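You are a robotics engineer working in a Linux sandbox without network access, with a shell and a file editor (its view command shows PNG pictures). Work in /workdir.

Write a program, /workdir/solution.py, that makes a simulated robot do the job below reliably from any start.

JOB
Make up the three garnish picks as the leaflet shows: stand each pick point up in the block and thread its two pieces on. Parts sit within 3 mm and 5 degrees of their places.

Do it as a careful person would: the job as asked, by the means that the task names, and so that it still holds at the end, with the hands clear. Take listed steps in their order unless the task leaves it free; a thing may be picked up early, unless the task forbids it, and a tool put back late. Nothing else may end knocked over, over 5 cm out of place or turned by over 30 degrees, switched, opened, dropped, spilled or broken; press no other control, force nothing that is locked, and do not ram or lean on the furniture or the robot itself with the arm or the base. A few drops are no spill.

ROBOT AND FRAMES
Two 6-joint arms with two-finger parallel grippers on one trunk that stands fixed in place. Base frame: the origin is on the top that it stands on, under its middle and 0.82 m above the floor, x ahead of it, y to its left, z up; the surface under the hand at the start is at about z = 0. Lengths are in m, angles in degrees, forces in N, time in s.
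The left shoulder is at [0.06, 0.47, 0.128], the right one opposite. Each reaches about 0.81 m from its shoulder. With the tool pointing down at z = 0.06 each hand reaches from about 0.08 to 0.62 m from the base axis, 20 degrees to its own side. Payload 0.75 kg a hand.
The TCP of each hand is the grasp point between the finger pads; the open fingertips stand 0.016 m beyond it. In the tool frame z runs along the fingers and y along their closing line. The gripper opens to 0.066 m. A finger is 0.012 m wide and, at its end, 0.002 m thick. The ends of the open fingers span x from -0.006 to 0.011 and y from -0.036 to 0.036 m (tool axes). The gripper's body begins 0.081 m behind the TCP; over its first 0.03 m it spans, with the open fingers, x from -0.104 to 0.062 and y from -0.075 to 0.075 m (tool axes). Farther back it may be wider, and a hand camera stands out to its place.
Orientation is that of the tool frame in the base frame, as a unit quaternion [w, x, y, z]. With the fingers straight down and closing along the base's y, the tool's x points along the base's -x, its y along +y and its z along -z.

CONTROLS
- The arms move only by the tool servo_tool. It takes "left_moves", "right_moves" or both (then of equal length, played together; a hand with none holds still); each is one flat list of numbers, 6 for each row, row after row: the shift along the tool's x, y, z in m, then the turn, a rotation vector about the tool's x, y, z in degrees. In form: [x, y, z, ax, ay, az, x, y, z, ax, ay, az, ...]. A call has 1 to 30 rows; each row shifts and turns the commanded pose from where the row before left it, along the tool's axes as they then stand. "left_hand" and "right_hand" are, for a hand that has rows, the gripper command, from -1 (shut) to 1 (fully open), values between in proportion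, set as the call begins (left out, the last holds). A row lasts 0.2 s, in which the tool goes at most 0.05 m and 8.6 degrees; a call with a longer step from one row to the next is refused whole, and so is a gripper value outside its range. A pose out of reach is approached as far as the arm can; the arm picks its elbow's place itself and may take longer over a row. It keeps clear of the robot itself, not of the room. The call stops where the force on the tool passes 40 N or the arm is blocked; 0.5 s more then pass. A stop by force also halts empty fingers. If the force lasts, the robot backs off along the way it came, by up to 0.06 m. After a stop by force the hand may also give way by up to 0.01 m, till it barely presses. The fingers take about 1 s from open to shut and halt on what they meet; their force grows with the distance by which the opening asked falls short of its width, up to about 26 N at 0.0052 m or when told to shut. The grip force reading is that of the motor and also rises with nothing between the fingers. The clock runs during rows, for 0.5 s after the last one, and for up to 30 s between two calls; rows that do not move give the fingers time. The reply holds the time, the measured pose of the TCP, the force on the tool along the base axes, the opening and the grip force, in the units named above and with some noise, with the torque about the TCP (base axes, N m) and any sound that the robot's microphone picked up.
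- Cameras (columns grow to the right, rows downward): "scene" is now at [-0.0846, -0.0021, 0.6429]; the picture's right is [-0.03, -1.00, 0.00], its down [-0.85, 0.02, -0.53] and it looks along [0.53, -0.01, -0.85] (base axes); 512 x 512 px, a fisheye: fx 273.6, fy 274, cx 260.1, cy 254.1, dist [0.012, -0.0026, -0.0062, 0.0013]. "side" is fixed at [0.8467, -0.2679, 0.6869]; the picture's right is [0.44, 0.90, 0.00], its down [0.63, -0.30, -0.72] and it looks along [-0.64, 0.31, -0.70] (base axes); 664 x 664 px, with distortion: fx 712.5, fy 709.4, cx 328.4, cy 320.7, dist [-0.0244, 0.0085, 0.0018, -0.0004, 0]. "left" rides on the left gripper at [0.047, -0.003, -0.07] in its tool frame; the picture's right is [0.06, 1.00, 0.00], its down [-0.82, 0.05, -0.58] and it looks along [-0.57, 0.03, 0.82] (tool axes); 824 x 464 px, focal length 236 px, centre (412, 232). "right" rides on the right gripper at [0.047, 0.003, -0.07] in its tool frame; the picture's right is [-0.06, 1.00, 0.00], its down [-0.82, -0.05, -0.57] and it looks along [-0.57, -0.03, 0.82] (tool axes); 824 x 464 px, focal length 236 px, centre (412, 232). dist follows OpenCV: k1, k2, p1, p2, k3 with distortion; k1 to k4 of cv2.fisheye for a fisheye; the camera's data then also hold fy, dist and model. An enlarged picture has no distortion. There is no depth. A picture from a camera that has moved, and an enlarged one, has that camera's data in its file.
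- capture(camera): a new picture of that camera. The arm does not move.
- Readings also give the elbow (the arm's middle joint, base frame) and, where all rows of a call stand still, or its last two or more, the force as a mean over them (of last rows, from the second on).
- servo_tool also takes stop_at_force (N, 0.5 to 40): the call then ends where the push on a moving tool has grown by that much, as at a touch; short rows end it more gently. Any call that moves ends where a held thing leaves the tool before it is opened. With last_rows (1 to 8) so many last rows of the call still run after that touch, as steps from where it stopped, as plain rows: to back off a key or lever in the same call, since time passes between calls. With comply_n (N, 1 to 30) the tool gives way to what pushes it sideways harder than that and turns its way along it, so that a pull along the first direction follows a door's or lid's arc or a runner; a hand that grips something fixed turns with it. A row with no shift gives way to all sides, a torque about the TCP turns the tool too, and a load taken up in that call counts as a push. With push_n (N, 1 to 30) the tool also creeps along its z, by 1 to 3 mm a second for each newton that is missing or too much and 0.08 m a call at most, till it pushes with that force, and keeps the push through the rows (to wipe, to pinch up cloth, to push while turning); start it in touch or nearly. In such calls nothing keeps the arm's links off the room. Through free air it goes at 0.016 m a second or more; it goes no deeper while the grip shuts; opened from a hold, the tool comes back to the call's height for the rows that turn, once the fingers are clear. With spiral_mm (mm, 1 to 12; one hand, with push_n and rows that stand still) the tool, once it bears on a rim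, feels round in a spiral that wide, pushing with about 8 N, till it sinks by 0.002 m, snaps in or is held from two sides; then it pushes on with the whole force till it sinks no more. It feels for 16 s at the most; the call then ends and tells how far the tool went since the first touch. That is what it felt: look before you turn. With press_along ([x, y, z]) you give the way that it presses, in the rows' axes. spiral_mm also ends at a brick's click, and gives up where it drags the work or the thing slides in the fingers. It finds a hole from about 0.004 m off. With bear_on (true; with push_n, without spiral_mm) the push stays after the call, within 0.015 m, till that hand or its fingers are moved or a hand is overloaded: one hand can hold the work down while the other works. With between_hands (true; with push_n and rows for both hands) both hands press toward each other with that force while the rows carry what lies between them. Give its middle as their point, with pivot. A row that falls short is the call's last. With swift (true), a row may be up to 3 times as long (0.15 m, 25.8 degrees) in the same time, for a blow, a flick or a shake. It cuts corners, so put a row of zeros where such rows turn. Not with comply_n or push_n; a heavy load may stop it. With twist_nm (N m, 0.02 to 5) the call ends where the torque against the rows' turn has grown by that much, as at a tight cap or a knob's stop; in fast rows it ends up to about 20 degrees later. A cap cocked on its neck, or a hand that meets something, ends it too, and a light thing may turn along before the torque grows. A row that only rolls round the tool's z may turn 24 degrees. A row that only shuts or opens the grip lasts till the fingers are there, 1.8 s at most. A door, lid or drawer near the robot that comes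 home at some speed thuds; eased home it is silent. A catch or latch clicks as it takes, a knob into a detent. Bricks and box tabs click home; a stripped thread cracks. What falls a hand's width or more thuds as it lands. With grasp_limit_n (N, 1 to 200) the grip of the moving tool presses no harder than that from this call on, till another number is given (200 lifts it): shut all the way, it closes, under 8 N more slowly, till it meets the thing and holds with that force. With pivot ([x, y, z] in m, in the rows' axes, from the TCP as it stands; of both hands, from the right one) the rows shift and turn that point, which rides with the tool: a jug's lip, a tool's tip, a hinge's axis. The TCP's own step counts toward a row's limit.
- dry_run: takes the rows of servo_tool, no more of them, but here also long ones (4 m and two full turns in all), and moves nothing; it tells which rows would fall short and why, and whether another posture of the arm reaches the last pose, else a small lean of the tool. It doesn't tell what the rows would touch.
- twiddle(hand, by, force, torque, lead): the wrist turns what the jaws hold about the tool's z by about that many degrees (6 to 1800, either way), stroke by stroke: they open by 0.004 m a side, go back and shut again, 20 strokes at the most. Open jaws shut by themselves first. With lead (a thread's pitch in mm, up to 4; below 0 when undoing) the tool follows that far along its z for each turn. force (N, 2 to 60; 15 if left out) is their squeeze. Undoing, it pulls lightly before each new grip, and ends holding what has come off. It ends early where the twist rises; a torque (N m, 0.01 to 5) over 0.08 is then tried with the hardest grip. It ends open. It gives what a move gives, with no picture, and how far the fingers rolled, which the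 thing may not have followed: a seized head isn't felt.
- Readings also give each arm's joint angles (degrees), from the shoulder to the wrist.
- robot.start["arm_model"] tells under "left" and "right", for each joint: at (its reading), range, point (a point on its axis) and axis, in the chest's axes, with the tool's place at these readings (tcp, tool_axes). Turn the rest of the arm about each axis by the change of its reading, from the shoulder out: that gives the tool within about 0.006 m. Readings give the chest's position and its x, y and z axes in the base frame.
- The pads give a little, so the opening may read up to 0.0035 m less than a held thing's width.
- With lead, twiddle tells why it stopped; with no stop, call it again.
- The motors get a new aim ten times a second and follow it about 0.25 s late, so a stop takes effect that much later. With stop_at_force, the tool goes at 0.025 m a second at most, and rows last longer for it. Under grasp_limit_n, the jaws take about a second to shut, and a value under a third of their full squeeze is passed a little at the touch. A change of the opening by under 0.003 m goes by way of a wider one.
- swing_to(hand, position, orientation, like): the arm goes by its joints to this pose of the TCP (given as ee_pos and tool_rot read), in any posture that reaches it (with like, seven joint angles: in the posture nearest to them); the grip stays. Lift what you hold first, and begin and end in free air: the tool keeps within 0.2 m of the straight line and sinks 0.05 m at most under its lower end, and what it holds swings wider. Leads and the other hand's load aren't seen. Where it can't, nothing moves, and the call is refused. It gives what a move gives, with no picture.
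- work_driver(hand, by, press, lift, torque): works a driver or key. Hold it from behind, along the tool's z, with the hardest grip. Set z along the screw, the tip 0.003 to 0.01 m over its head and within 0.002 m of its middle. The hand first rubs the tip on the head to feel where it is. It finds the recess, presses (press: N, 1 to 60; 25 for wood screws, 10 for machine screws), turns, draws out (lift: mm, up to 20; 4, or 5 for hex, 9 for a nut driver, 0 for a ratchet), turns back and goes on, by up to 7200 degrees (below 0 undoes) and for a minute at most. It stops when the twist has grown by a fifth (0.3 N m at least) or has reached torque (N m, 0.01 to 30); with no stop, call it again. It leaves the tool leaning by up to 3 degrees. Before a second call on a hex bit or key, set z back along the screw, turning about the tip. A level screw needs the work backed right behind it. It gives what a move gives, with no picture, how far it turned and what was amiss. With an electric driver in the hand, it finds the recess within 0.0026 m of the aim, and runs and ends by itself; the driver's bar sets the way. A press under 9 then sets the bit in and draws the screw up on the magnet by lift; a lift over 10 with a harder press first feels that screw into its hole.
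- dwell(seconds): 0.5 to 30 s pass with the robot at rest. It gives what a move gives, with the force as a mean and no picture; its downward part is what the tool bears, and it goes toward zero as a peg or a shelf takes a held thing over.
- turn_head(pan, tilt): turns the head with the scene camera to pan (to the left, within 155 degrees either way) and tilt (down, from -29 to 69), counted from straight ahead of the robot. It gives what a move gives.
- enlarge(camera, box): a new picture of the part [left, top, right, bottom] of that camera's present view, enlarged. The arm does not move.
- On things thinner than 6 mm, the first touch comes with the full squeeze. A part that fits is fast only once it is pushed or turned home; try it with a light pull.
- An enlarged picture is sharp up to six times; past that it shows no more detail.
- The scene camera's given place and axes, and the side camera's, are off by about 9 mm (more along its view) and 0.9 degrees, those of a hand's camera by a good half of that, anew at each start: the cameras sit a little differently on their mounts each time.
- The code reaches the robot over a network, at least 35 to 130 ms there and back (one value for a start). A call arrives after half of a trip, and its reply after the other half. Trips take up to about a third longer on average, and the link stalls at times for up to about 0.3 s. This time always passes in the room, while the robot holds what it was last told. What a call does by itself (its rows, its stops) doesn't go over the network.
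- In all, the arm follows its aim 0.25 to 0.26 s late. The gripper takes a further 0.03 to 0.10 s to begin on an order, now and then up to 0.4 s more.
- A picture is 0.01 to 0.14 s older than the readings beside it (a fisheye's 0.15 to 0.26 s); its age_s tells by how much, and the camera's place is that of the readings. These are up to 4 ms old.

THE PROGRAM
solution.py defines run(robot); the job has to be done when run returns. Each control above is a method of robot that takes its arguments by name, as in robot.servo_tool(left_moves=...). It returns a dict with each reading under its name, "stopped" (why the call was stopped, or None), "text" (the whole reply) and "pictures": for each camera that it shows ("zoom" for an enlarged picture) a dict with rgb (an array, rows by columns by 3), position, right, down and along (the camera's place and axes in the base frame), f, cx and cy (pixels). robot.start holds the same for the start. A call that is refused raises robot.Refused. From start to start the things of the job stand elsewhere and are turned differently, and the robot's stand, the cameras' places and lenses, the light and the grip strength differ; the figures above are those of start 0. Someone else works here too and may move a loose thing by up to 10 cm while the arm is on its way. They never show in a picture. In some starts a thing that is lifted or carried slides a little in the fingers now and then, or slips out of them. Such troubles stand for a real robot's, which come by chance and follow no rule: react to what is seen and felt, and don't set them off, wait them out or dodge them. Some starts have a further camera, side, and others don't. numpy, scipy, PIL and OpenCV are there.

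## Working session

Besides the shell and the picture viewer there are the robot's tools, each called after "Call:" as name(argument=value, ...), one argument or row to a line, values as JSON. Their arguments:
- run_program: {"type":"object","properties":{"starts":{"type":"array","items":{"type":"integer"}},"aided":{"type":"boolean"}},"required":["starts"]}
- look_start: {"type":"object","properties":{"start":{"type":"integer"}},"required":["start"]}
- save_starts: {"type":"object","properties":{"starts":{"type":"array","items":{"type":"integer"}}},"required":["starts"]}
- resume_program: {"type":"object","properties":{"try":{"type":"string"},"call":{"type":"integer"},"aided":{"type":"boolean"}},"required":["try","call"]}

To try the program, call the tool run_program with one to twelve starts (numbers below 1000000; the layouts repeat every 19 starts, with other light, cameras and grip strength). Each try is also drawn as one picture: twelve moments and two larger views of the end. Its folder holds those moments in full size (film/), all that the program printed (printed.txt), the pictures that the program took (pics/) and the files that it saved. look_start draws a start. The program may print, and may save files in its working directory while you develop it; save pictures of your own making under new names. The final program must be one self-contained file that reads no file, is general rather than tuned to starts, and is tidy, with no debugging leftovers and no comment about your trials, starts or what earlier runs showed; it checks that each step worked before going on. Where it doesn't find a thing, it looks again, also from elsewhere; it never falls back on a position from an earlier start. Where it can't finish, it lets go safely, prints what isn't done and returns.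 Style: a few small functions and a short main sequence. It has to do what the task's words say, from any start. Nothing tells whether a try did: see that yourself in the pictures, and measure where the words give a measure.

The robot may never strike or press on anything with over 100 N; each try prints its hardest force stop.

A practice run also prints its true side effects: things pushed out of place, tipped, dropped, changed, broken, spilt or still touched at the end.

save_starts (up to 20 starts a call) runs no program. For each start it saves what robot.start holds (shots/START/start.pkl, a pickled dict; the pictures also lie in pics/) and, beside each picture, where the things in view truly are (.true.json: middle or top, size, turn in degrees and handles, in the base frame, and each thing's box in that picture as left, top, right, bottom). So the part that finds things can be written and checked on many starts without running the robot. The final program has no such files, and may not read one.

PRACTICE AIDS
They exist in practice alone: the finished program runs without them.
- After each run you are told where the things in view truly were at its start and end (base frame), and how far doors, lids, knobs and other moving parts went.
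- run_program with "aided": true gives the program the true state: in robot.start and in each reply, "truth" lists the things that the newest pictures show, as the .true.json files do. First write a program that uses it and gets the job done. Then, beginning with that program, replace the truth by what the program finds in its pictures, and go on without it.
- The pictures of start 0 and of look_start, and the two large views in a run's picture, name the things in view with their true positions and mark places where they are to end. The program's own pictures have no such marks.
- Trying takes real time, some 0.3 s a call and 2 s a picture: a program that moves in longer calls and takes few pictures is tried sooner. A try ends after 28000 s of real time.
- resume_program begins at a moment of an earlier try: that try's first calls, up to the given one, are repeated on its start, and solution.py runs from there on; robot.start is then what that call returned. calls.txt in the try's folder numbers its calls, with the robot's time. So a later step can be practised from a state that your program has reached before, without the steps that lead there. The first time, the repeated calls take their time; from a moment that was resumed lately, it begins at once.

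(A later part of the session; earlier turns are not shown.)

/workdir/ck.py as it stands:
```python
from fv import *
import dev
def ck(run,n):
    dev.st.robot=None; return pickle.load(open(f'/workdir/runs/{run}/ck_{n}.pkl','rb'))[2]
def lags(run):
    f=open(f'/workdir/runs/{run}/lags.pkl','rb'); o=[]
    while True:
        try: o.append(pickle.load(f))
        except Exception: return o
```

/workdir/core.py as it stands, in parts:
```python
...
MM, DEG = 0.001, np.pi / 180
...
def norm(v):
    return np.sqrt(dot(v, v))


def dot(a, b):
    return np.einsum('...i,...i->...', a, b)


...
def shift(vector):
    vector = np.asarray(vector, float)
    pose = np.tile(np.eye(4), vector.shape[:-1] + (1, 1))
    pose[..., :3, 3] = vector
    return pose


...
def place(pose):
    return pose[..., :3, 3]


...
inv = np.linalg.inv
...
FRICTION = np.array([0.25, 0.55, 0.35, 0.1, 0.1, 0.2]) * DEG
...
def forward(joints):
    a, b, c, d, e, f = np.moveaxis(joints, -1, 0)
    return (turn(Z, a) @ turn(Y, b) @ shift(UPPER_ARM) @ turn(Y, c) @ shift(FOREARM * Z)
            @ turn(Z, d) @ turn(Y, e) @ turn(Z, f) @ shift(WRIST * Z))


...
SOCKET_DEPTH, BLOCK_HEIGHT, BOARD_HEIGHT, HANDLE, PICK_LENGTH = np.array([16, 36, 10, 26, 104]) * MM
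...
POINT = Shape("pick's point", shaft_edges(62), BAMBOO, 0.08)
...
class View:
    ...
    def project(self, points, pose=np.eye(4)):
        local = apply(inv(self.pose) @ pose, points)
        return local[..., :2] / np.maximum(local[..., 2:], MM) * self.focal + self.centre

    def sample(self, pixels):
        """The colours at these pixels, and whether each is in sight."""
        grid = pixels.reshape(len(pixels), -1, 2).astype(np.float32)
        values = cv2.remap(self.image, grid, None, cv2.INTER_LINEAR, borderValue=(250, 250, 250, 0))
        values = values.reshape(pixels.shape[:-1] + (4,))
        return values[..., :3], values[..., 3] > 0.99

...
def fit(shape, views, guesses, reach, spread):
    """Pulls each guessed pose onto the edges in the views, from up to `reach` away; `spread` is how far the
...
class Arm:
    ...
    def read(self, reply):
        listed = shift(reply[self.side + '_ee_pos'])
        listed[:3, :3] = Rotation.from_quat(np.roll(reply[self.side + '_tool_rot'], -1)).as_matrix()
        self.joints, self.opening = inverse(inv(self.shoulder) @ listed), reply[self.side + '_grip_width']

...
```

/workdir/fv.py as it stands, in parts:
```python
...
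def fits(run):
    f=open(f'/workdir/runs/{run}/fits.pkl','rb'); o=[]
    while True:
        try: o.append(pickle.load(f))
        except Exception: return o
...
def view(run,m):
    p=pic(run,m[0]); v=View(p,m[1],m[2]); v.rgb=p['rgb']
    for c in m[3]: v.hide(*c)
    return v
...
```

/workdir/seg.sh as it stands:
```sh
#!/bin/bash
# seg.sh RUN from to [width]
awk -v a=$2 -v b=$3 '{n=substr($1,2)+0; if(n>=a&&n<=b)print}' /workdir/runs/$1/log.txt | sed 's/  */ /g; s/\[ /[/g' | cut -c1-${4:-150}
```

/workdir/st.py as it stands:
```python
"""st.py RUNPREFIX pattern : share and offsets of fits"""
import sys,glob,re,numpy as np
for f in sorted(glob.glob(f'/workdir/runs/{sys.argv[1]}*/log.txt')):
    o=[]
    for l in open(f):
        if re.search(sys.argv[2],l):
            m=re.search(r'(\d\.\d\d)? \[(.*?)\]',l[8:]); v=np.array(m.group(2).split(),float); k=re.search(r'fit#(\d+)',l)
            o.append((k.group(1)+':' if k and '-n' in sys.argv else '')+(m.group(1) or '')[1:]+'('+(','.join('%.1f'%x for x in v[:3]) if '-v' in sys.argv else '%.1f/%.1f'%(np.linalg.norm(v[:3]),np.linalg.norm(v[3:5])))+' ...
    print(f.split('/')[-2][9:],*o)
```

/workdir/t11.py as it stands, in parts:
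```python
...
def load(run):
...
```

View /workdir/v/m.png

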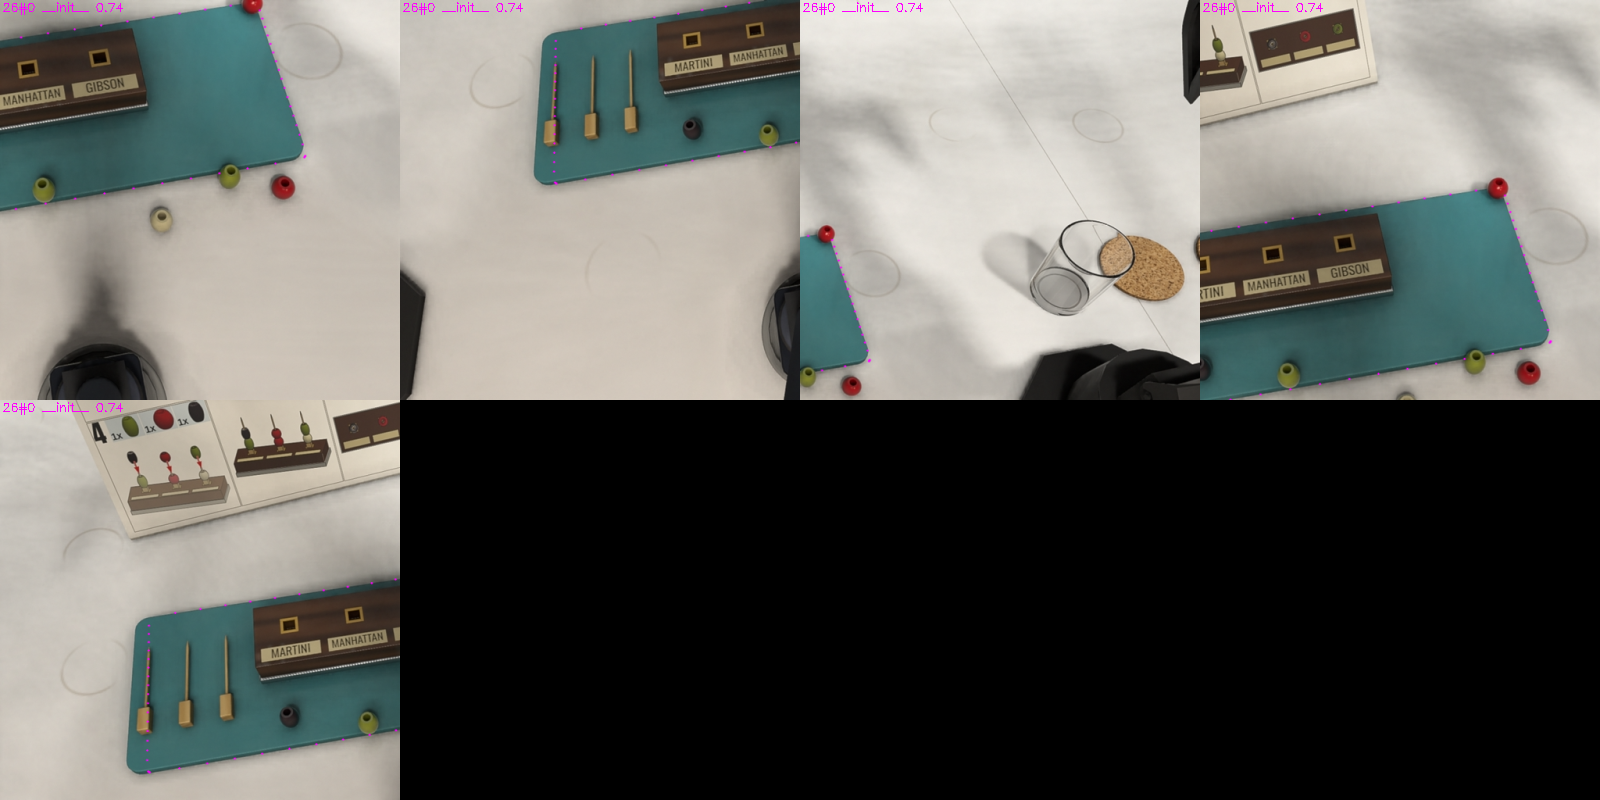

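```bash
cd /workdir && cat > shares.py <<'E'
from fv import *
import collections
R=collections.defaultdict(list)
for r in sorted(glob.glob('runs/%s*'%sys.argv[1])):
    if r[14:] in sys.argv[2:]: continue
    F=fits(r[5:])
    for i,f in enumerate(F):
        if i+1<len(F) and F[i+1][2][0][0]==f[2][0][0] and len(F[i+1][3])==240: continue
        R[f[1].split('<')[-1],f[0],'hand' if f[2][0][3] else 'head'].append((f[-1][1],r[14:],i))
for k in sorted(R):
    v=sorted(R[k]); print(*k,len(v),'med %.2f'%v[len(v)//2][0],*['%.2f(%s#%d)'%x for x in v[:3]])
E
python shares.py 022 26
cat > lagfit.py <<'E'
from ck import *
D={}
for r in sorted(glob.glob('runs/02[2]*')):
    L=lags(r[5:]); log=open(r+'/log.txt').read()
    import re
    bad=set()
    for m in re.finditer(r'\[(\d+) \d+\] (STOOD|STOPPED)',log): bad|=set(range(int(m.group(1)),int(m.group(1))+7))
    for s in ('left','right'): D[r[14:],s]=[l for l in L if l[1]==s and l[0] not in bad]
pickle.dump(D,open('v/lagD.pkl','wb'))
for k in [('36','left'),('22','left')]:
    print(k)
    for l in D[k][:18]: print(l[0],(l[2][1]/DEG).round().astype(int),'way',l[5][0][:,2].round(1),'lag',((l[3]-l[4])/DEG).round(2)[:5],l[5][2][:3].astype(int))
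E
python lagfit.py | sed 's/  */ /g' | head -19
```

```text
__init__ board head 11 med 0.88 0.75(24#0) 0.77(22#0) 0.78(37#0)
confirm black olive hand 11 med 0.49 0.36(27#118) 0.45(36#110) 0.46(23#107)
confirm block hand 5 med 0.66 0.53(36#69) 0.65(21#69) 0.66(34#68)
confirm block head 33 med 0.57 0.01(21#68) 0.05(36#68) 0.07(30#50)
confirm cherry hand 22 med 0.54 0.41(30#78) 0.42(28#87) 0.45(24#140)
confirm green olive hand 22 med 0.60 0.49(24#79) 0.53(28#77) 0.55(37#128)
confirm onion hand 11 med 0.59 0.46(34#99) 0.50(24#103) 0.55(30#98)
confirm pick's point hand 100 med 0.65 0.03(33#127) 0.08(24#90) 0.08(28#95)
confirm pick's point head 3 med 0.42 0.41(24#91) 0.42(28#96) 0.48(33#128)
fetch black olive hand 11 med 0.65 0.50(30#103) 0.51(21#115) 0.51(24#108)
fetch cherry hand 22 med 0.73 0.62(24#135) 0.63(22#123) 0.65(33#84)
fetch green olive hand 24 med 0.65 0.00(23#122) 0.55(33#114) 0.56(28#113)
fetch onion hand 11 med 0.65 0.56(36#95) 0.58(33#94) 0.58(23#92)
fetch pick hand 33 med 0.61 0.53(27#56) 0.55(27#48) 0.56(37#56)
in_hand black olive hand 33 med 0.62 0.34(30#104) 0.39(36#107) 0.40(36#109)
in_hand cherry hand 68 med 0.68 0.34(24#89) 0.37(24#88) 0.41(30#75)
in_hand green olive hand 66 med 0.72 0.47(24#126) 0.48(36#116) 0.56(30#124)
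in_hand onion hand 33 med 0.61 0.38(24#99) 0.44(22#94) 0.47(21#96)
in_hand pick hand 66 med 0.78 0.50(24#51) 0.51(27#66) 0.52(27#50)
learn_arm block hand 207 med 0.84 0.10(22#20) 0.14(24#20) 0.15(33#20)
learn_arm block head 22 med 0.87 0.74(23#43) 0.74(23#29) 0.80(27#29)
learn_arm fingers head 22 med 0.96 0.87(36#31) 0.87(34#1) 0.87(36#1)
seek black olive head 11 med 0.57 0.45(30#13) 0.45(21#13) 0.47(24#13)
seek cherry head 22 med 0.66 0.57(37#17) 0.59(27#17) 0.60(27#15)
seek green olive head 24 med 0.62 0.41(21#9) 0.52(28#11) 0.53(37#9)
seek onion head 11 med 0.61 0.50(24#19) 0.55(27#19) 0.56(21#19)
seek pick head 33 med 0.66 0.52(28#7) 0.54(23#6) 0.55(23#5)
survey block head 248 med 0.75 0.13(21#54) 0.40(36#54) 0.57(27#120)
survey board head 123 med 0.86 0.73(24#46) 0.74(24#54) 0.74(24#62)
('36', 'left')
3 [ 0 -30 100 0 110 0] way [ 1. -1. 1. -0.1 1. 1. ] lag [-0.09 -0.58 0.07 -0.02 -0.04] [1 1 1]
32 [-61 36 50 0 94 -1] way [-1. 1. -1. -0. -1. -0.9] lag [-0.16 -0.67 -0.87 -0.16 0.11] [1 1 1]
34 [-59 -19 130 -9 23 39] way [ 1. -1. 1. -1. -1. 1.] lag [-0.08 -0.83 -0.17 0.45 -0.5 ] [0 1 1]
37 [-77 12 97 30 57 110] way [-1. 1. -1. 1. 1. 1.] lag [-0.17 -0.45 -0.77 -0.03 -0.06] [1 1 1]
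39 [-46 51 30 -29 113 162] way [ 1. 1. -1. -1. 1. 1.] lag [ 0.08 -1.57 1.14 -0.24 -0.99] [1 1 1]
41 [-36 24 88 -49 74 131] way [ 1. -1. 1. -1. -1. -1.] lag [ 0.28 -2. 0.21 -0.48 -0.16] [1 1 1]
44 [ -42 58 22 -36 117 -106] way [-1. 1. -1. 1. 1. -1.] lag [-0.25 -1.54 0.91 -0.16 -0.64] [0 1 1]
46 [ -77 56 22 30 118 -162] way [-1. -1. 0.9 1. 0.2 -1. ] lag [-0.27 -2.72 3.5 -0.17 -1.89] [1 0 0]
48 [ -77 14 93 32 61 -125] way [-0. -1. 1. 1. -1. 1.] lag [ 0.18 -1.71 0.13 0.27 -0.4 ] [0 1 1]
50 [ -35 3 102 -39 65 -134] way [ 1. -1. 1. -1. 1. -1.] lag [ 0.13 -1.55 0.32 -0.36 -0.46] [1 1 0]
53 [ 0 -30 100 0 110 0] way [ 1. -1. -0.9 1. 1. 1. ] lag [ 0.49 -0.9 -0.15 0. -0.32] [1 1 0]
97 [-48 14 104 -12 75 -38] way [-1. 1. 1. -1. -1. -1.] lag [-0.25 -0.48 -0.27 -0.08 0.35] [1 1 0]
100 [-48 16 106 -12 71 -37] way [-0.4 1. 1. -0.9 -1. 1. ] lag [-0.15 -0.49 -0.09 -0.22 0.05] [0 1 0]
104 [-48 18 107 -12 68 -36] way [-0.2 1. 1. -1. -1. 1. ] lag [-0.14 -0.42 -0.2 -0.12 0.06] [0 1 0]
116 [-48 14 104 -12 75 -38] way [-0.4 -1. -1. 1. 1. -1. ] lag [-0.1 -1.32 -0.84 -0.02 0.13] [0 1 1]
118 [ -83 14 113 81 70 -119] way [-1. 1. 1. 1. -1. -1.] lag [-0.24 -0.29 -0.29 0.4 0.27] [1 1 0]
120 [ -83 22 116 85 68 -130] way [-0. 1. 1. 1. -1. -1.] lag [ 0.06 -0.31 -0.14 0.55 0.22] [0 1 0]
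122 [ -83 24 116 86 68 -132] way [ 0.5 1. -0.9 1. -0.8 -1. ] lag [ 0.14 -0.3 -0.38 0.2 0.34] [0 1 0]
```

```bash
cd /workdir && cat > lag2.py <<'E'
from fv import *
D=pickle.load(open('v/lagD.pkl','rb'))
def ev(dec=.95,sim=None,valid=1,prior=(.02,.02,1),fr=FRICTION,elb=0,extra=False,show=False):
    E=[]
    for k,L in D.items():
        if len(L)<3: continue
        Q=np.array([l[2][1] for l in L]); A=np.array([l[5][0] for l in L]); Yv=np.array([l[5][1] for l in L]); V=np.array([l[5][2] for l in L]).astype(float)
        if valid<1: V=np.maximum(V,valid*(np.abs(A[...,2])>.95))
        if valid==2: V=np.abs(A[...,2])**4
        if extra: A=np.concatenate([A,A[...,2:3]*np.abs(A[...,1:2])],-1)
        V=V*(Q[:,2:3]>elb*DEG)
        for i in range(11,len(L)):
            if np.abs(L[i][2][1]-L[i][2][0]).max()>25*DEG: continue
            w=V[:i]*(dec**np.arange(i)[::-1])[:,None]
            if sim: w=w/(1+(norm((Q[:i]-Q[i])[:,:5])/(sim*DEG))**2)[:,None]
            pr=np.array(list(prior)+[3]*extra)
            M=np.einsum('nj,nja,njb->jab',w,A[:i],A[:i])+np.diag(pr); v=np.einsum('nj,nja,nj->ja',w,A[:i],Yv[:i]); v[:,2]+=fr*pr[2]
            e=dot(np.linalg.solve(M,v[...,None])[...,0],A[i])-Yv[i]
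            E.append(norm(place(forward(Q[i]+e)-forward(Q[i])))*1e3)
    return np.percentile(E,[50,90,99]).round(2)
if __name__=='__main__':
    for k in [{},dict(elb=35),dict(valid=2),dict(valid=2,sim=30),dict(valid=2,sim=15),dict(valid=2,sim=30,dec=.85),dict(valid=2,sim=30,dec=.85,prior=(.005,.02,.3)),dict(valid=2,sim=15,dec=.9,prior=(.002,.005,.3)),dict(valid=2,sim=30,dec=.9,extra=True),dict(valid=2,dec=.7)]: print(k,ev(**k))
E
python lag2.py; ./seg.sh 022_start24 240 256 110
```

```text
{} [1.58 3.32 7.76]
{'elb': 35} [1.5  3.17 7.52]
{'valid': 2} [1.44 3.1  8.17]
{'valid': 2, 'sim': 30} [1.25 2.66 8.33]
{'valid': 2, 'sim': 15} [1.24 2.79 8.21]
{'valid': 2, 'sim': 30, 'dec': 0.85} [1.27 2.85 8.4 ]
{'valid': 2, 'sim': 30, 'dec': 0.85, 'prior': (0.005, 0.02, 0.3)} [1.31 2.95 8.67]
{'valid': 2, 'sim': 15, 'dec': 0.9, 'prior': (0.002, 0.005, 0.3)} [1.31 2.91 8.33]
{'valid': 2, 'sim': 30, 'dec': 0.9, 'extra': True} [1.27 2.8  8.56]
{'valid': 2, 'dec': 0.7} [1.38 3.03 8.19]
[240 524] carry tilt 1 [82.32 31.17 55.74 1.02 90. 81.32]
[241 524] fit#86 sight<in_hand cherry 0.71 [-0.38 -0.27 -0.35 -0.53 -1.56 0. ]
[241 524] load [1.1 -0.5 9.87] [0.13 0. -0.99]
[242 524] fit#87 sight<confirm pick's point 0.25 [-0.09 0.12 -0.01 -2.14 -1.16 0. ]
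[243 527] glide [1.42 -0.73 -2.1 ] [0.21 0.26 0.03]
[244 529] settle [0.61 -0.1 -0.21] [-0.01 -0.1 0.04]
[245 533] glide [-2.75 1.14 6.02] [-0.7 0.1 0.16]
[246 533] fit#88 sight<in_hand cherry 0.37 [-0.54 -0.03 1.47 1.17 5.97 0. ]
[246 533] load [0.83 -0.49 8.67] [0.23 -0.04 -0.97]
[246 533] SETBACK the cherry did not go onto the point
[247 536] glide [-1.92 -2.11 1.82] [-0.2 0.01 -0.33]
[248 540] carry tilt 5 [81.35 33.84 51.92 4.12 94.66 80.52]
[249 540] fit#89 sight<in_hand cherry 0.34 [-0.23 -0.29 0.32 0.37 -2.85 -0. ]
[249 540] load [1.04 -0.42 8.32] [0.19 -0.01 -0.98]
[250 540] fit#90 sight<confirm pick's point 0.08 [-0. 0.02 -0. -0.33 -0.07 0. ]
[250 540] SETBACK the pick's point is not where it should be
[251 540] fit#91 sight<confirm pick's point 0.41 [-0.01 0.14 -0.03 -2.79 -0.29 -0. ]
[252 544] glide [0.64 -0.49 -1.65] [0.19 0.08 0.11]
[253 546] settle [0.15 -0.31 0.64] [-0.04 -0.04 0.22]
[254 549] glide [-2.13 0.25 -0.51] [-0.26 -0.05 0.22]
[255 549] fit#92 sight<in_hand cherry 0.45 [-0.08 -0.16 0.43 11.71 15.43 -0. ]
[255 549] load [1.23 -0.56 7.9 ] [0.5 0.01 -0.86]
[256 554] glide [-0.97 -0.05 1.06] [0.08 0.03 0.01]
```

```bash
cd /workdir && python fv.py -s400 022_start24 87 88 91 92 022_start33 127 128 022_start28 95 96 >/dev/null; python st.py 022 "confirm pick" | sed 's/([0-9.]*\//(/g'
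```

```text
21 .60(0.1) .82(0.6) .74(0.3) .73(0.5) .61(0.5) .33(0.0) .54(0.6) .90(0.6) .64(0.7)
22 .53(0.4) .56(0.3) .65(1.6) .34(0.3) .81(0.1) .66(0.8) .31(0.3) .73(0.5) .75(0.5)
23 .67(0.3) .80(0.0) .76(0.3) .37(0.2) .66(0.1) .75(0.4) .65(0.4) .49(0.1) .33(0.1)
24 .57(0.4) .71(0.9) .50(1.5) .78(0.6) .25(2.4) .08(0.3) .41(2.8) .51(0.4) .28(0.8) .76(1.4) .44(2.2)
26 .40(0.3) .93(0.3) .87(0.6) .78(0.5) .84(0.7)
27 .37(0.6) .66(0.6) .38(0.5) .70(0.5) .38(0.8) .37(0.8) .63(0.9) .71(0.7) .70(0.8)
28 .87(0.4) .66(0.3) .42(0.3) .83(0.6) .37(0.5) .08(0.7) .42(0.4) .39(0.3) .34(0.5) .87(0.3)
30 .84(0.3) .75(0.8) .84(0.8) .72(0.4) .88(0.5) .49(0.6) .78(0.4) .46(0.1) .72(0.0)
33 .71(0.4) .74(0.6) .71(0.5) .71(0.6) .50(0.5) .47(0.5) .72(0.6) .47(0.7) .03(0.9) .48(0.1)
34 .78(0.2) .79(0.2) .86(0.6) .65(0.6) .34(0.4) .57(0.6) .57(0.7) .34(0.4) .65(0.7)
36 .74(0.3) .71(0.9) .79(1.0) .29(0.1) .32(0.4) .38(0.1) .72(1.0) .88(1.0) .65(0.2)
37 .66(0.7) .73(0.6) .63(1.0) .72(0.7) .42(0.7) .38(0.7) .66(0.7) .43(0.4) .76(0.5)
```

View /workdir/v/m.png

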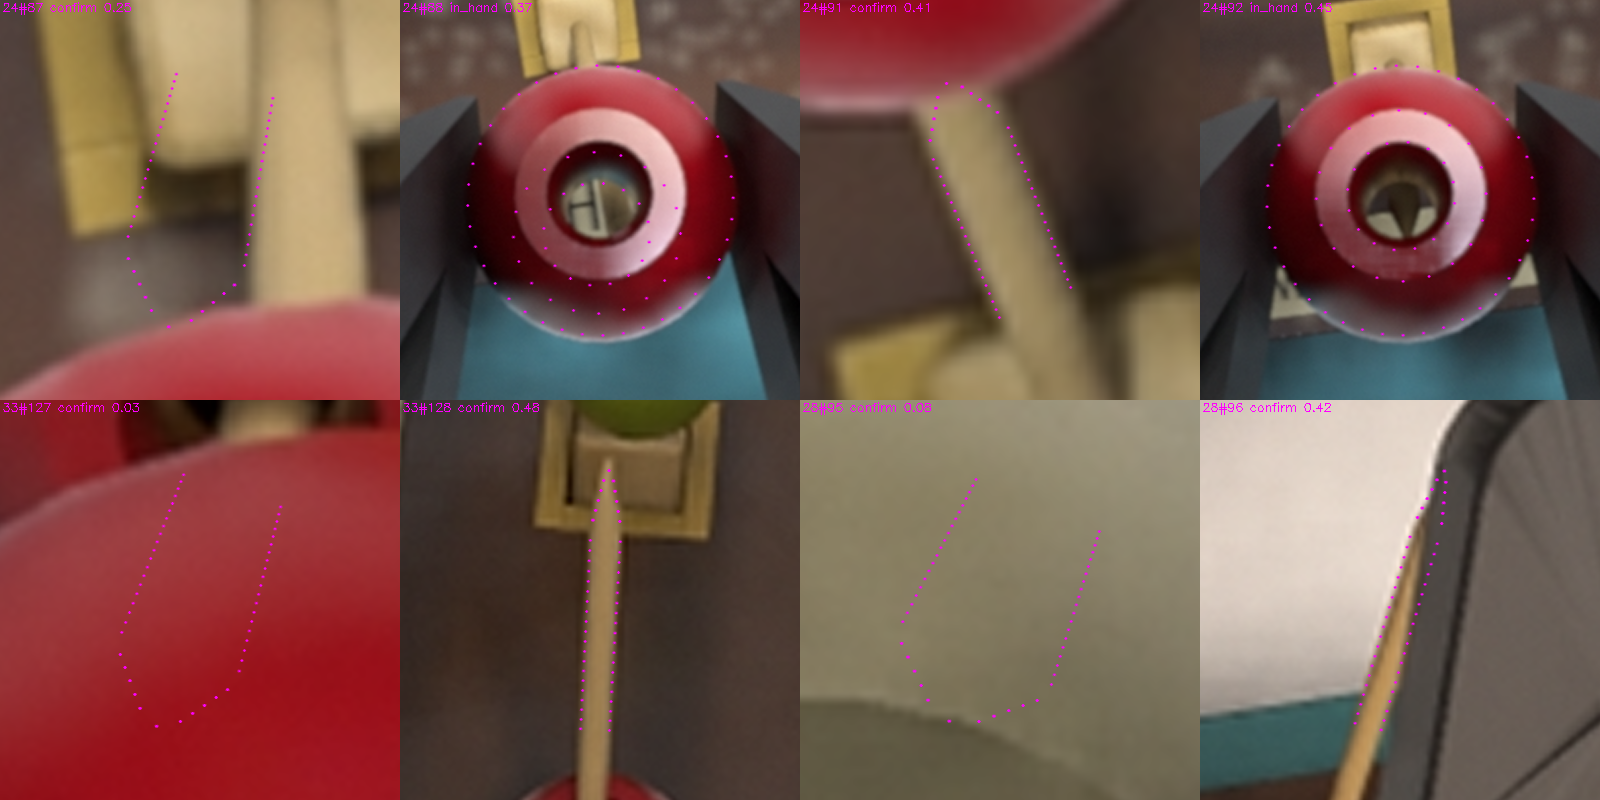

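```bash
cd /workdir && cat > t13.py <<'E'
from fv import *
for r in sorted(glob.glob('runs/022*')):
    run=r[5:]; F=fits(run); o=[]
    for i,f in enumerate(F):
        if f[0]=='block' and 'survey' in f[1] and len(f[2])==1: sv=f[2][0]
        if f[0]=="pick's point" and f[2][0][3] and f[4][1][0]<.5*MM:
            h=view(run,sv); a=view(run,f[2][0]); g=f[3]; tip=lambda T: place(inv(g[0])@T@shift(PICK_LENGTH*Z))[:2]*1e3
            if not h.sample(h.project(np.array([[0,0,.108]]),g[0])[None])[1].all(): o.append('out'); continue
            H=fit(POINT,[h],g,*f[4]); J=fit(POINT,[h,a],g,*f[4])
            o.append('%.1f>%.1f,%.1f(%d)'%(norm(tip(f[-1][0])),norm(tip(H[0])-tip(f[-1][0])),norm(tip(J[0])-tip(f[-1][0])),H[1]*100))
    print(r[14:],*o)
E
python t13.py
```

```text
21 0.9>1.6,1.6(94) 1.0>1.3,1.0(90) 0.1>0.8,0.7(92) 1.1>1.1,0.7(91) 1.1>0.5,0.7(94) 1.3>1.5,1.2(90)
22 0.5>0.4,0.4(47) 0.2>1.0,0.6(45) out 0.6>1.1,0.2(51) out 0.9>2.0,1.3(45)
23 0.5>0.1,0.1(56) 0.1>0.7,1.0(53) 0.7>1.3,1.1(44) 0.8>0.3,0.7(55) 0.3>0.7,0.2(60) 0.1>0.7,0.7(47)
24 1.1>2.2,2.4(44) 4.6>5.5,5.5(44) 0.6>1.5,1.5(44) 0.6>0.8,0.6(40) 1.6>1.3,1.3(55) 2.6>0.4,0.1(37) 4.1>0.8,0.2(52)
26 1.0>1.9,0.4(87) 1.3>0.2,0.4(80)
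27 1.0>0.5,0.1(48) 1.5>0.5,0.5(49) 1.6>0.5,0.5(69) 1.6>0.2,0.1(69) 1.3>0.4,0.0(46) 1.5>0.4,0.3(49)
28 1.2>0.2,0.1(82) 0.9>0.4,0.0(79) 1.3>0.7,0.5(85) 0.5>0.7,0.7(81) 1.0>0.5,0.9(84) 0.6>0.2,0.1(80)
30 0.8>1.6,0.8(88) 0.9>0.4,0.7(91) 1.1>1.5,1.3(87) 0.7>0.6,0.8(90) 0.2>0.6,0.1(88) 0.1>0.5,0.1(87)
33 out 0.9>1.0,1.0(46) 1.0>1.1,1.8(46) out 1.2>1.3,1.6(46) 1.6>1.4,1.4(47)
34 1.1>1.7,1.7(86) 0.7>1.1,0.7(82) 1.1>1.5,1.5(86) 1.3>2.0,2.0(86) 0.7>1.5,1.2(82) 1.3>0.9,0.3(85)
36 0.2>1.6,1.2(91) 0.8>1.5,1.0(90) 0.1>0.8,0.1(88) 1.8>2.5,2.0(91) 1.9>1.0,0.9(87) 0.4>0.2,0.2(89)
37 out 1.3>0.2,0.9(42) 1.4>0.6,1.0(38) out 0.7>1.9,1.6(42) 1.0>0.8,1.1(40)
```

```bash
cd /workdir && ls && wc -l src/*.py && cat src/h_table.py
```

```text
__pycache__
an1.py
an2.py
an3.py
bench1.py
build.py
ck.py
col.py
core.py
dev.py
dimfit.py
dry.py
dv.py
ed1.py
ed2.py
ed3.py
ed4.py
fitk.py
fv.py
geo1.py
geo2.py
geo3.py
hdr.py
kin.py
lag2.py
lagfit.py
lg.py
mon.sh
mon.txt
mont.py
o1.txt
o2.txt
offl.py
pics
pv.py
refit.py
runs
seg.sh
shares.py
shots
solution.py
src
st.py
start0
sub.py
t1.py
t10.py
t11.py
t12.py
t13.py
t2.py
t3.py
t4.py
t5.py
t6.py
t7.py
t8.py
t9.py
v
   73 src/a_geo.py
   26 src/b_kin.py
   85 src/c_shape.py
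   51 src/d_things.py
  106 src/e_fit.py
   33 src/f_spot.py
  159 src/g_arm.py
  177 src/h_table.py
  146 src/i_plan.py
  230 src/j_skill.py
 1086 total


# ---- What stands where ----

RECIPE = [[PICK, GREEN, BLACK], [PICK, CHERRY, CHERRY], [PICK, ONION, GREEN]]
DRINKS = ['Martini', 'Manhattan', 'Gibson']
CUBE = np.array([[x, y, z] for x in (-1, 1) for y in (-1, 1) for z in (-1, 1)])
ROUGH = doubt(3, 200)
Thing = namedtuple('Thing', 'shape pose')
Solid = namedtuple('Solid', 'pose half rounding')


def solid(pose, centre, half, rounding=0):
    return Solid(pose @ shift(np.array(centre) * MM), np.array(half) * MM, rounding * MM)


def solids_of(thing):
    if thing.shape is PICK:
        return [solid(thing.pose, 13 * Z, [5, 5, 12], 1), solid(thing.pose, 65 * Z, 40 * Z, 1.5)]
    return [Solid(thing.pose, max(thing.shape.half - thing.shape.radius, 0) * Z, thing.shape.radius + 0.5 * MM)]


def distance(body, points):
    beyond = np.abs((points - place(body.pose)) @ body.pose[:3, :3]) - body.half
    return norm(np.maximum(beyond, 0)) + np.minimum(beyond.max(-1), 0) - body.rounding


def surroundings(thing, margin=12 * MM):
    """Corners of the room that a thing takes up, with a margin."""
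    return apply(thing.pose, np.where(CUBE < 0, *thing.shape.bounds) + CUBE * margin)


def middle(thing):
    return place(solids_of(thing)[0].pose)


def width(thing, direction=Y):
    shape = thing.shape
    return 12 * MM if shape is PICK else 2 * np.interp(dot(axis(thing.pose), direction) ** 2, [0, 1], [shape.radius, shape.half])


def sight(look, thing, spread, least=0.3):
    """Takes a close look at a thing that should be about here. Gives the thing as seen, and the view."""
    spread = np.minimum(spread, doubt(3, 2)) if thing.shape is PICK else spread
    view = look(surroundings(thing))
    pose, share = fit(thing.shape, [view], scatter(thing.pose, np.minimum(1.5 * spread, doubt(2, 8)), 60), 3 * MM, spread)
    if spread[3] > np.pi:
        pose, share = fit(thing.shape, [view], shift(place(pose)) @ all_axes(240), 3 * MM, spread)
    if share < least:
        raise Setback(f'the {thing.shape.name} is not where it should be')
    return Thing(thing.shape, pose), view


def confirm(looks, thing, spread, least=0.3):
    """The exact pose of a thing that has to be very near this one, from the first camera that shows it there."""
    for look in looks:
        with suppress(Setback):
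            pose = sight(look, thing, spread, least)[0].pose
            if norm(place(pose - thing.pose)) < 5 * MM:
                return pose
    raise Setback(f'the {thing.shape.name} is not in its place')


def heading(direction):
    return np.arctan2(direction[1], direction[0])


def seat(socket, level):
    """Where a part belongs, in the block's frame."""
    halves = [piece.half for piece in RECIPE[socket][1:level + 1]]
    return shift(SOCKETS[socket] + ((HANDLE + 2 * sum(halves) - halves[-1] if level else 0) - SOCKET_DEPTH) * Z)


class Table:
    """The things on the counter as the head camera sees them."""

    def __init__(self, robot, done):
        robot.turn_head(pan=-10, tilt=60)
        robot.dwell(seconds=1)
        self.robot, self.lens = robot, snap(robot, 'scene')
        self.eye, self.cast = camera_pose(self.lens), colour_cast(self.lens)
        self.known, self.loose, self.misses, self.done = {}, [], [], done
        board = self.find(BOARD, self.overview())
        level = shift(place(self.eye)) @ swing(axis(board), Z) @ shift(-place(self.eye))
        self.eye, self.known = shift(-place(level @ board) * Z) @ level @ self.eye, {}

    @property
    def block(self):
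        return self.known[BLOCK]

    def look(self, points, most=6):
        local = apply(inv(self.eye), points)
        pixels = unit(local[:, :2]) * angle(local, Z)[:, None] * self.lens['f'] + [self.lens['cx'], self.lens['cy']]
        return View(snap(self.robot, 'scene', box_around(pixels, self.lens, most)), self.eye, self.cast)

    def overview(self):
        return [self.look(np.array([[x, y, 0]]), 3.6) for x in (0.19, 0.4) for y in (-0.44, -0.12, 0.18)]

    def find(self, shape, views):
        """The pose of the board or the block: where it was, or else wherever it shows."""
        for guess in chain([self.known[shape]] if shape in self.known else [], islice(spot(shape, views), 3)):
            guesses = scatter(guess, doubt([3, 3, 7], 1), 48)
            pose, share = fit(shape, views, guesses, (SEARCH[shape][1] + 3) * MM, doubt(20, 5))
            if share > 0.5:
                return pose
        raise Setback(f'the {shape.name} is not to be seen')

    def survey(self):
        """Finds the board, the block, what stands about and the parts that are still loose."""
        views = self.overview()
        self.known[BOARD] = self.find(BOARD, views)
        self.known[BLOCK] = self.find(BLOCK, views)
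        self.known[BLOCK] = self.find(BLOCK, [self.look(surroundings(Thing(BLOCK, self.block)))])
        for shape in (LEAFLET, GLASS):
            poses = (pose for pose in spot(shape, views) if distance(self.fixtures()[2], apply(pose, shape.points)).min() > 0)
            self.known.update((shape, pose) for pose in islice(poses, 1))
        before, self.loose = self.loose, []
        self.seek(views, self.look, before)

    def seek(self, views, look, before=()):
        """Adds the missing parts that show in these views, each new one after a closer look."""
        for shape in self.missing():
            guesses = [self.rested(Thing(shape, pose), views[0]) for pose in islice(spot(shape, views), 25)]
            guesses.sort(key=lambda thing: sum(norm(middle(thing) - miss) < 10 * MM for miss in self.misses))
            for thing in islice(filter(self.could_be_new, guesses), 6):
                same = [old for old in before if old.shape is shape and norm(middle(old) - middle(thing)) < 5 * MM]
                with suppress(Setback):
                    self.loose += filter(self.could_be_new, same[:1] or [self.rested(*sight(look, thing, ROUGH, 0.33))])

    def could_be_new(self, thing):
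        return thing.shape in self.missing() and min(distance(body, middle(thing)) for body in self.obstacles()) > 2 * MM

    def missing(self):
        wanted = Counter(shape for row, done in zip(RECIPE, self.done) for shape in row[done:])
        return wanted - Counter(thing.shape for thing in self.loose)

    def all_of(self, shape):
        return [thing for thing in self.loose if thing.shape is shape]

    def parts_for(self, socket):
        return self.all_of(RECIPE[socket][self.done[socket]])

    def due(self):
        """The sockets whose next part is at hand and in turn: picks first, then lower pieces, then upper."""
        return [socket for socket in range(3) if self.done[socket] == min(self.done) and self.parts_for(socket)]

    def forget(self, thing):
        self.loose = [other for other in self.loose if other is not thing]

    def rested(self, thing, view):
        """The thing moved along the line of sight until it lies on the block, the board or the counter."""
        ray, rise = middle(thing) - place(view.pose), width(thing, Z) / 2
        for top, half in ((self.block, [0.11, 0.04]), (self.known[BOARD] @ shift(BOARD_HEIGHT * Z), [0.25, 0.095]),
                          (np.eye(4), np.inf)):
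            way = ray * (rise - dot(middle(thing) - place(top), axis(top))) / dot(ray, axis(top))
            if (np.abs((middle(thing) + way - place(top)) @ top[:3, :2]) < half).all():
                return Thing(thing.shape, shift(way) @ thing.pose)

    def placed(self):
        return [Thing(RECIPE[socket][level], self.block @ seat(socket, level))
                for socket in range(3) for level in range(self.done[socket])]

    def fixtures(self):
        world = np.eye(4)
        bodies = [solid(world, -500 * Z, [2000, 2000, 500]), solid(self.known[BOARD], 5 * Z, [250, 95, 5]),
                  solid(self.block, -18 * Z, [108, 38, 18]), solid(world, 300 * Z, 300 * Z, 55),
                  solid(world, [60, 470, 0], 125 * Z, 110), solid(world, [60, -470, 0], 125 * Z, 110)]
        if LEAFLET in self.known:
            sheet = self.known[LEAFLET] @ turn(Z, np.pi * (self.known[LEAFLET][0, 1] < 0))
            bodies.append(solid(sheet @ turn(X, 55 * DEG), [0, 110, -150], [220, 175, 150]))
        if GLASS in self.known:
            bodies.append(solid(self.known[GLASS], -50 * Z, [20, 20, 30], 25))
        return bodies

    def obstacles(self, but=None):
        things = [thing for thing in self.loose + self.placed() if thing is not but]
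        return self.fixtures() + [part for thing in things for part in solids_of(thing)]
```

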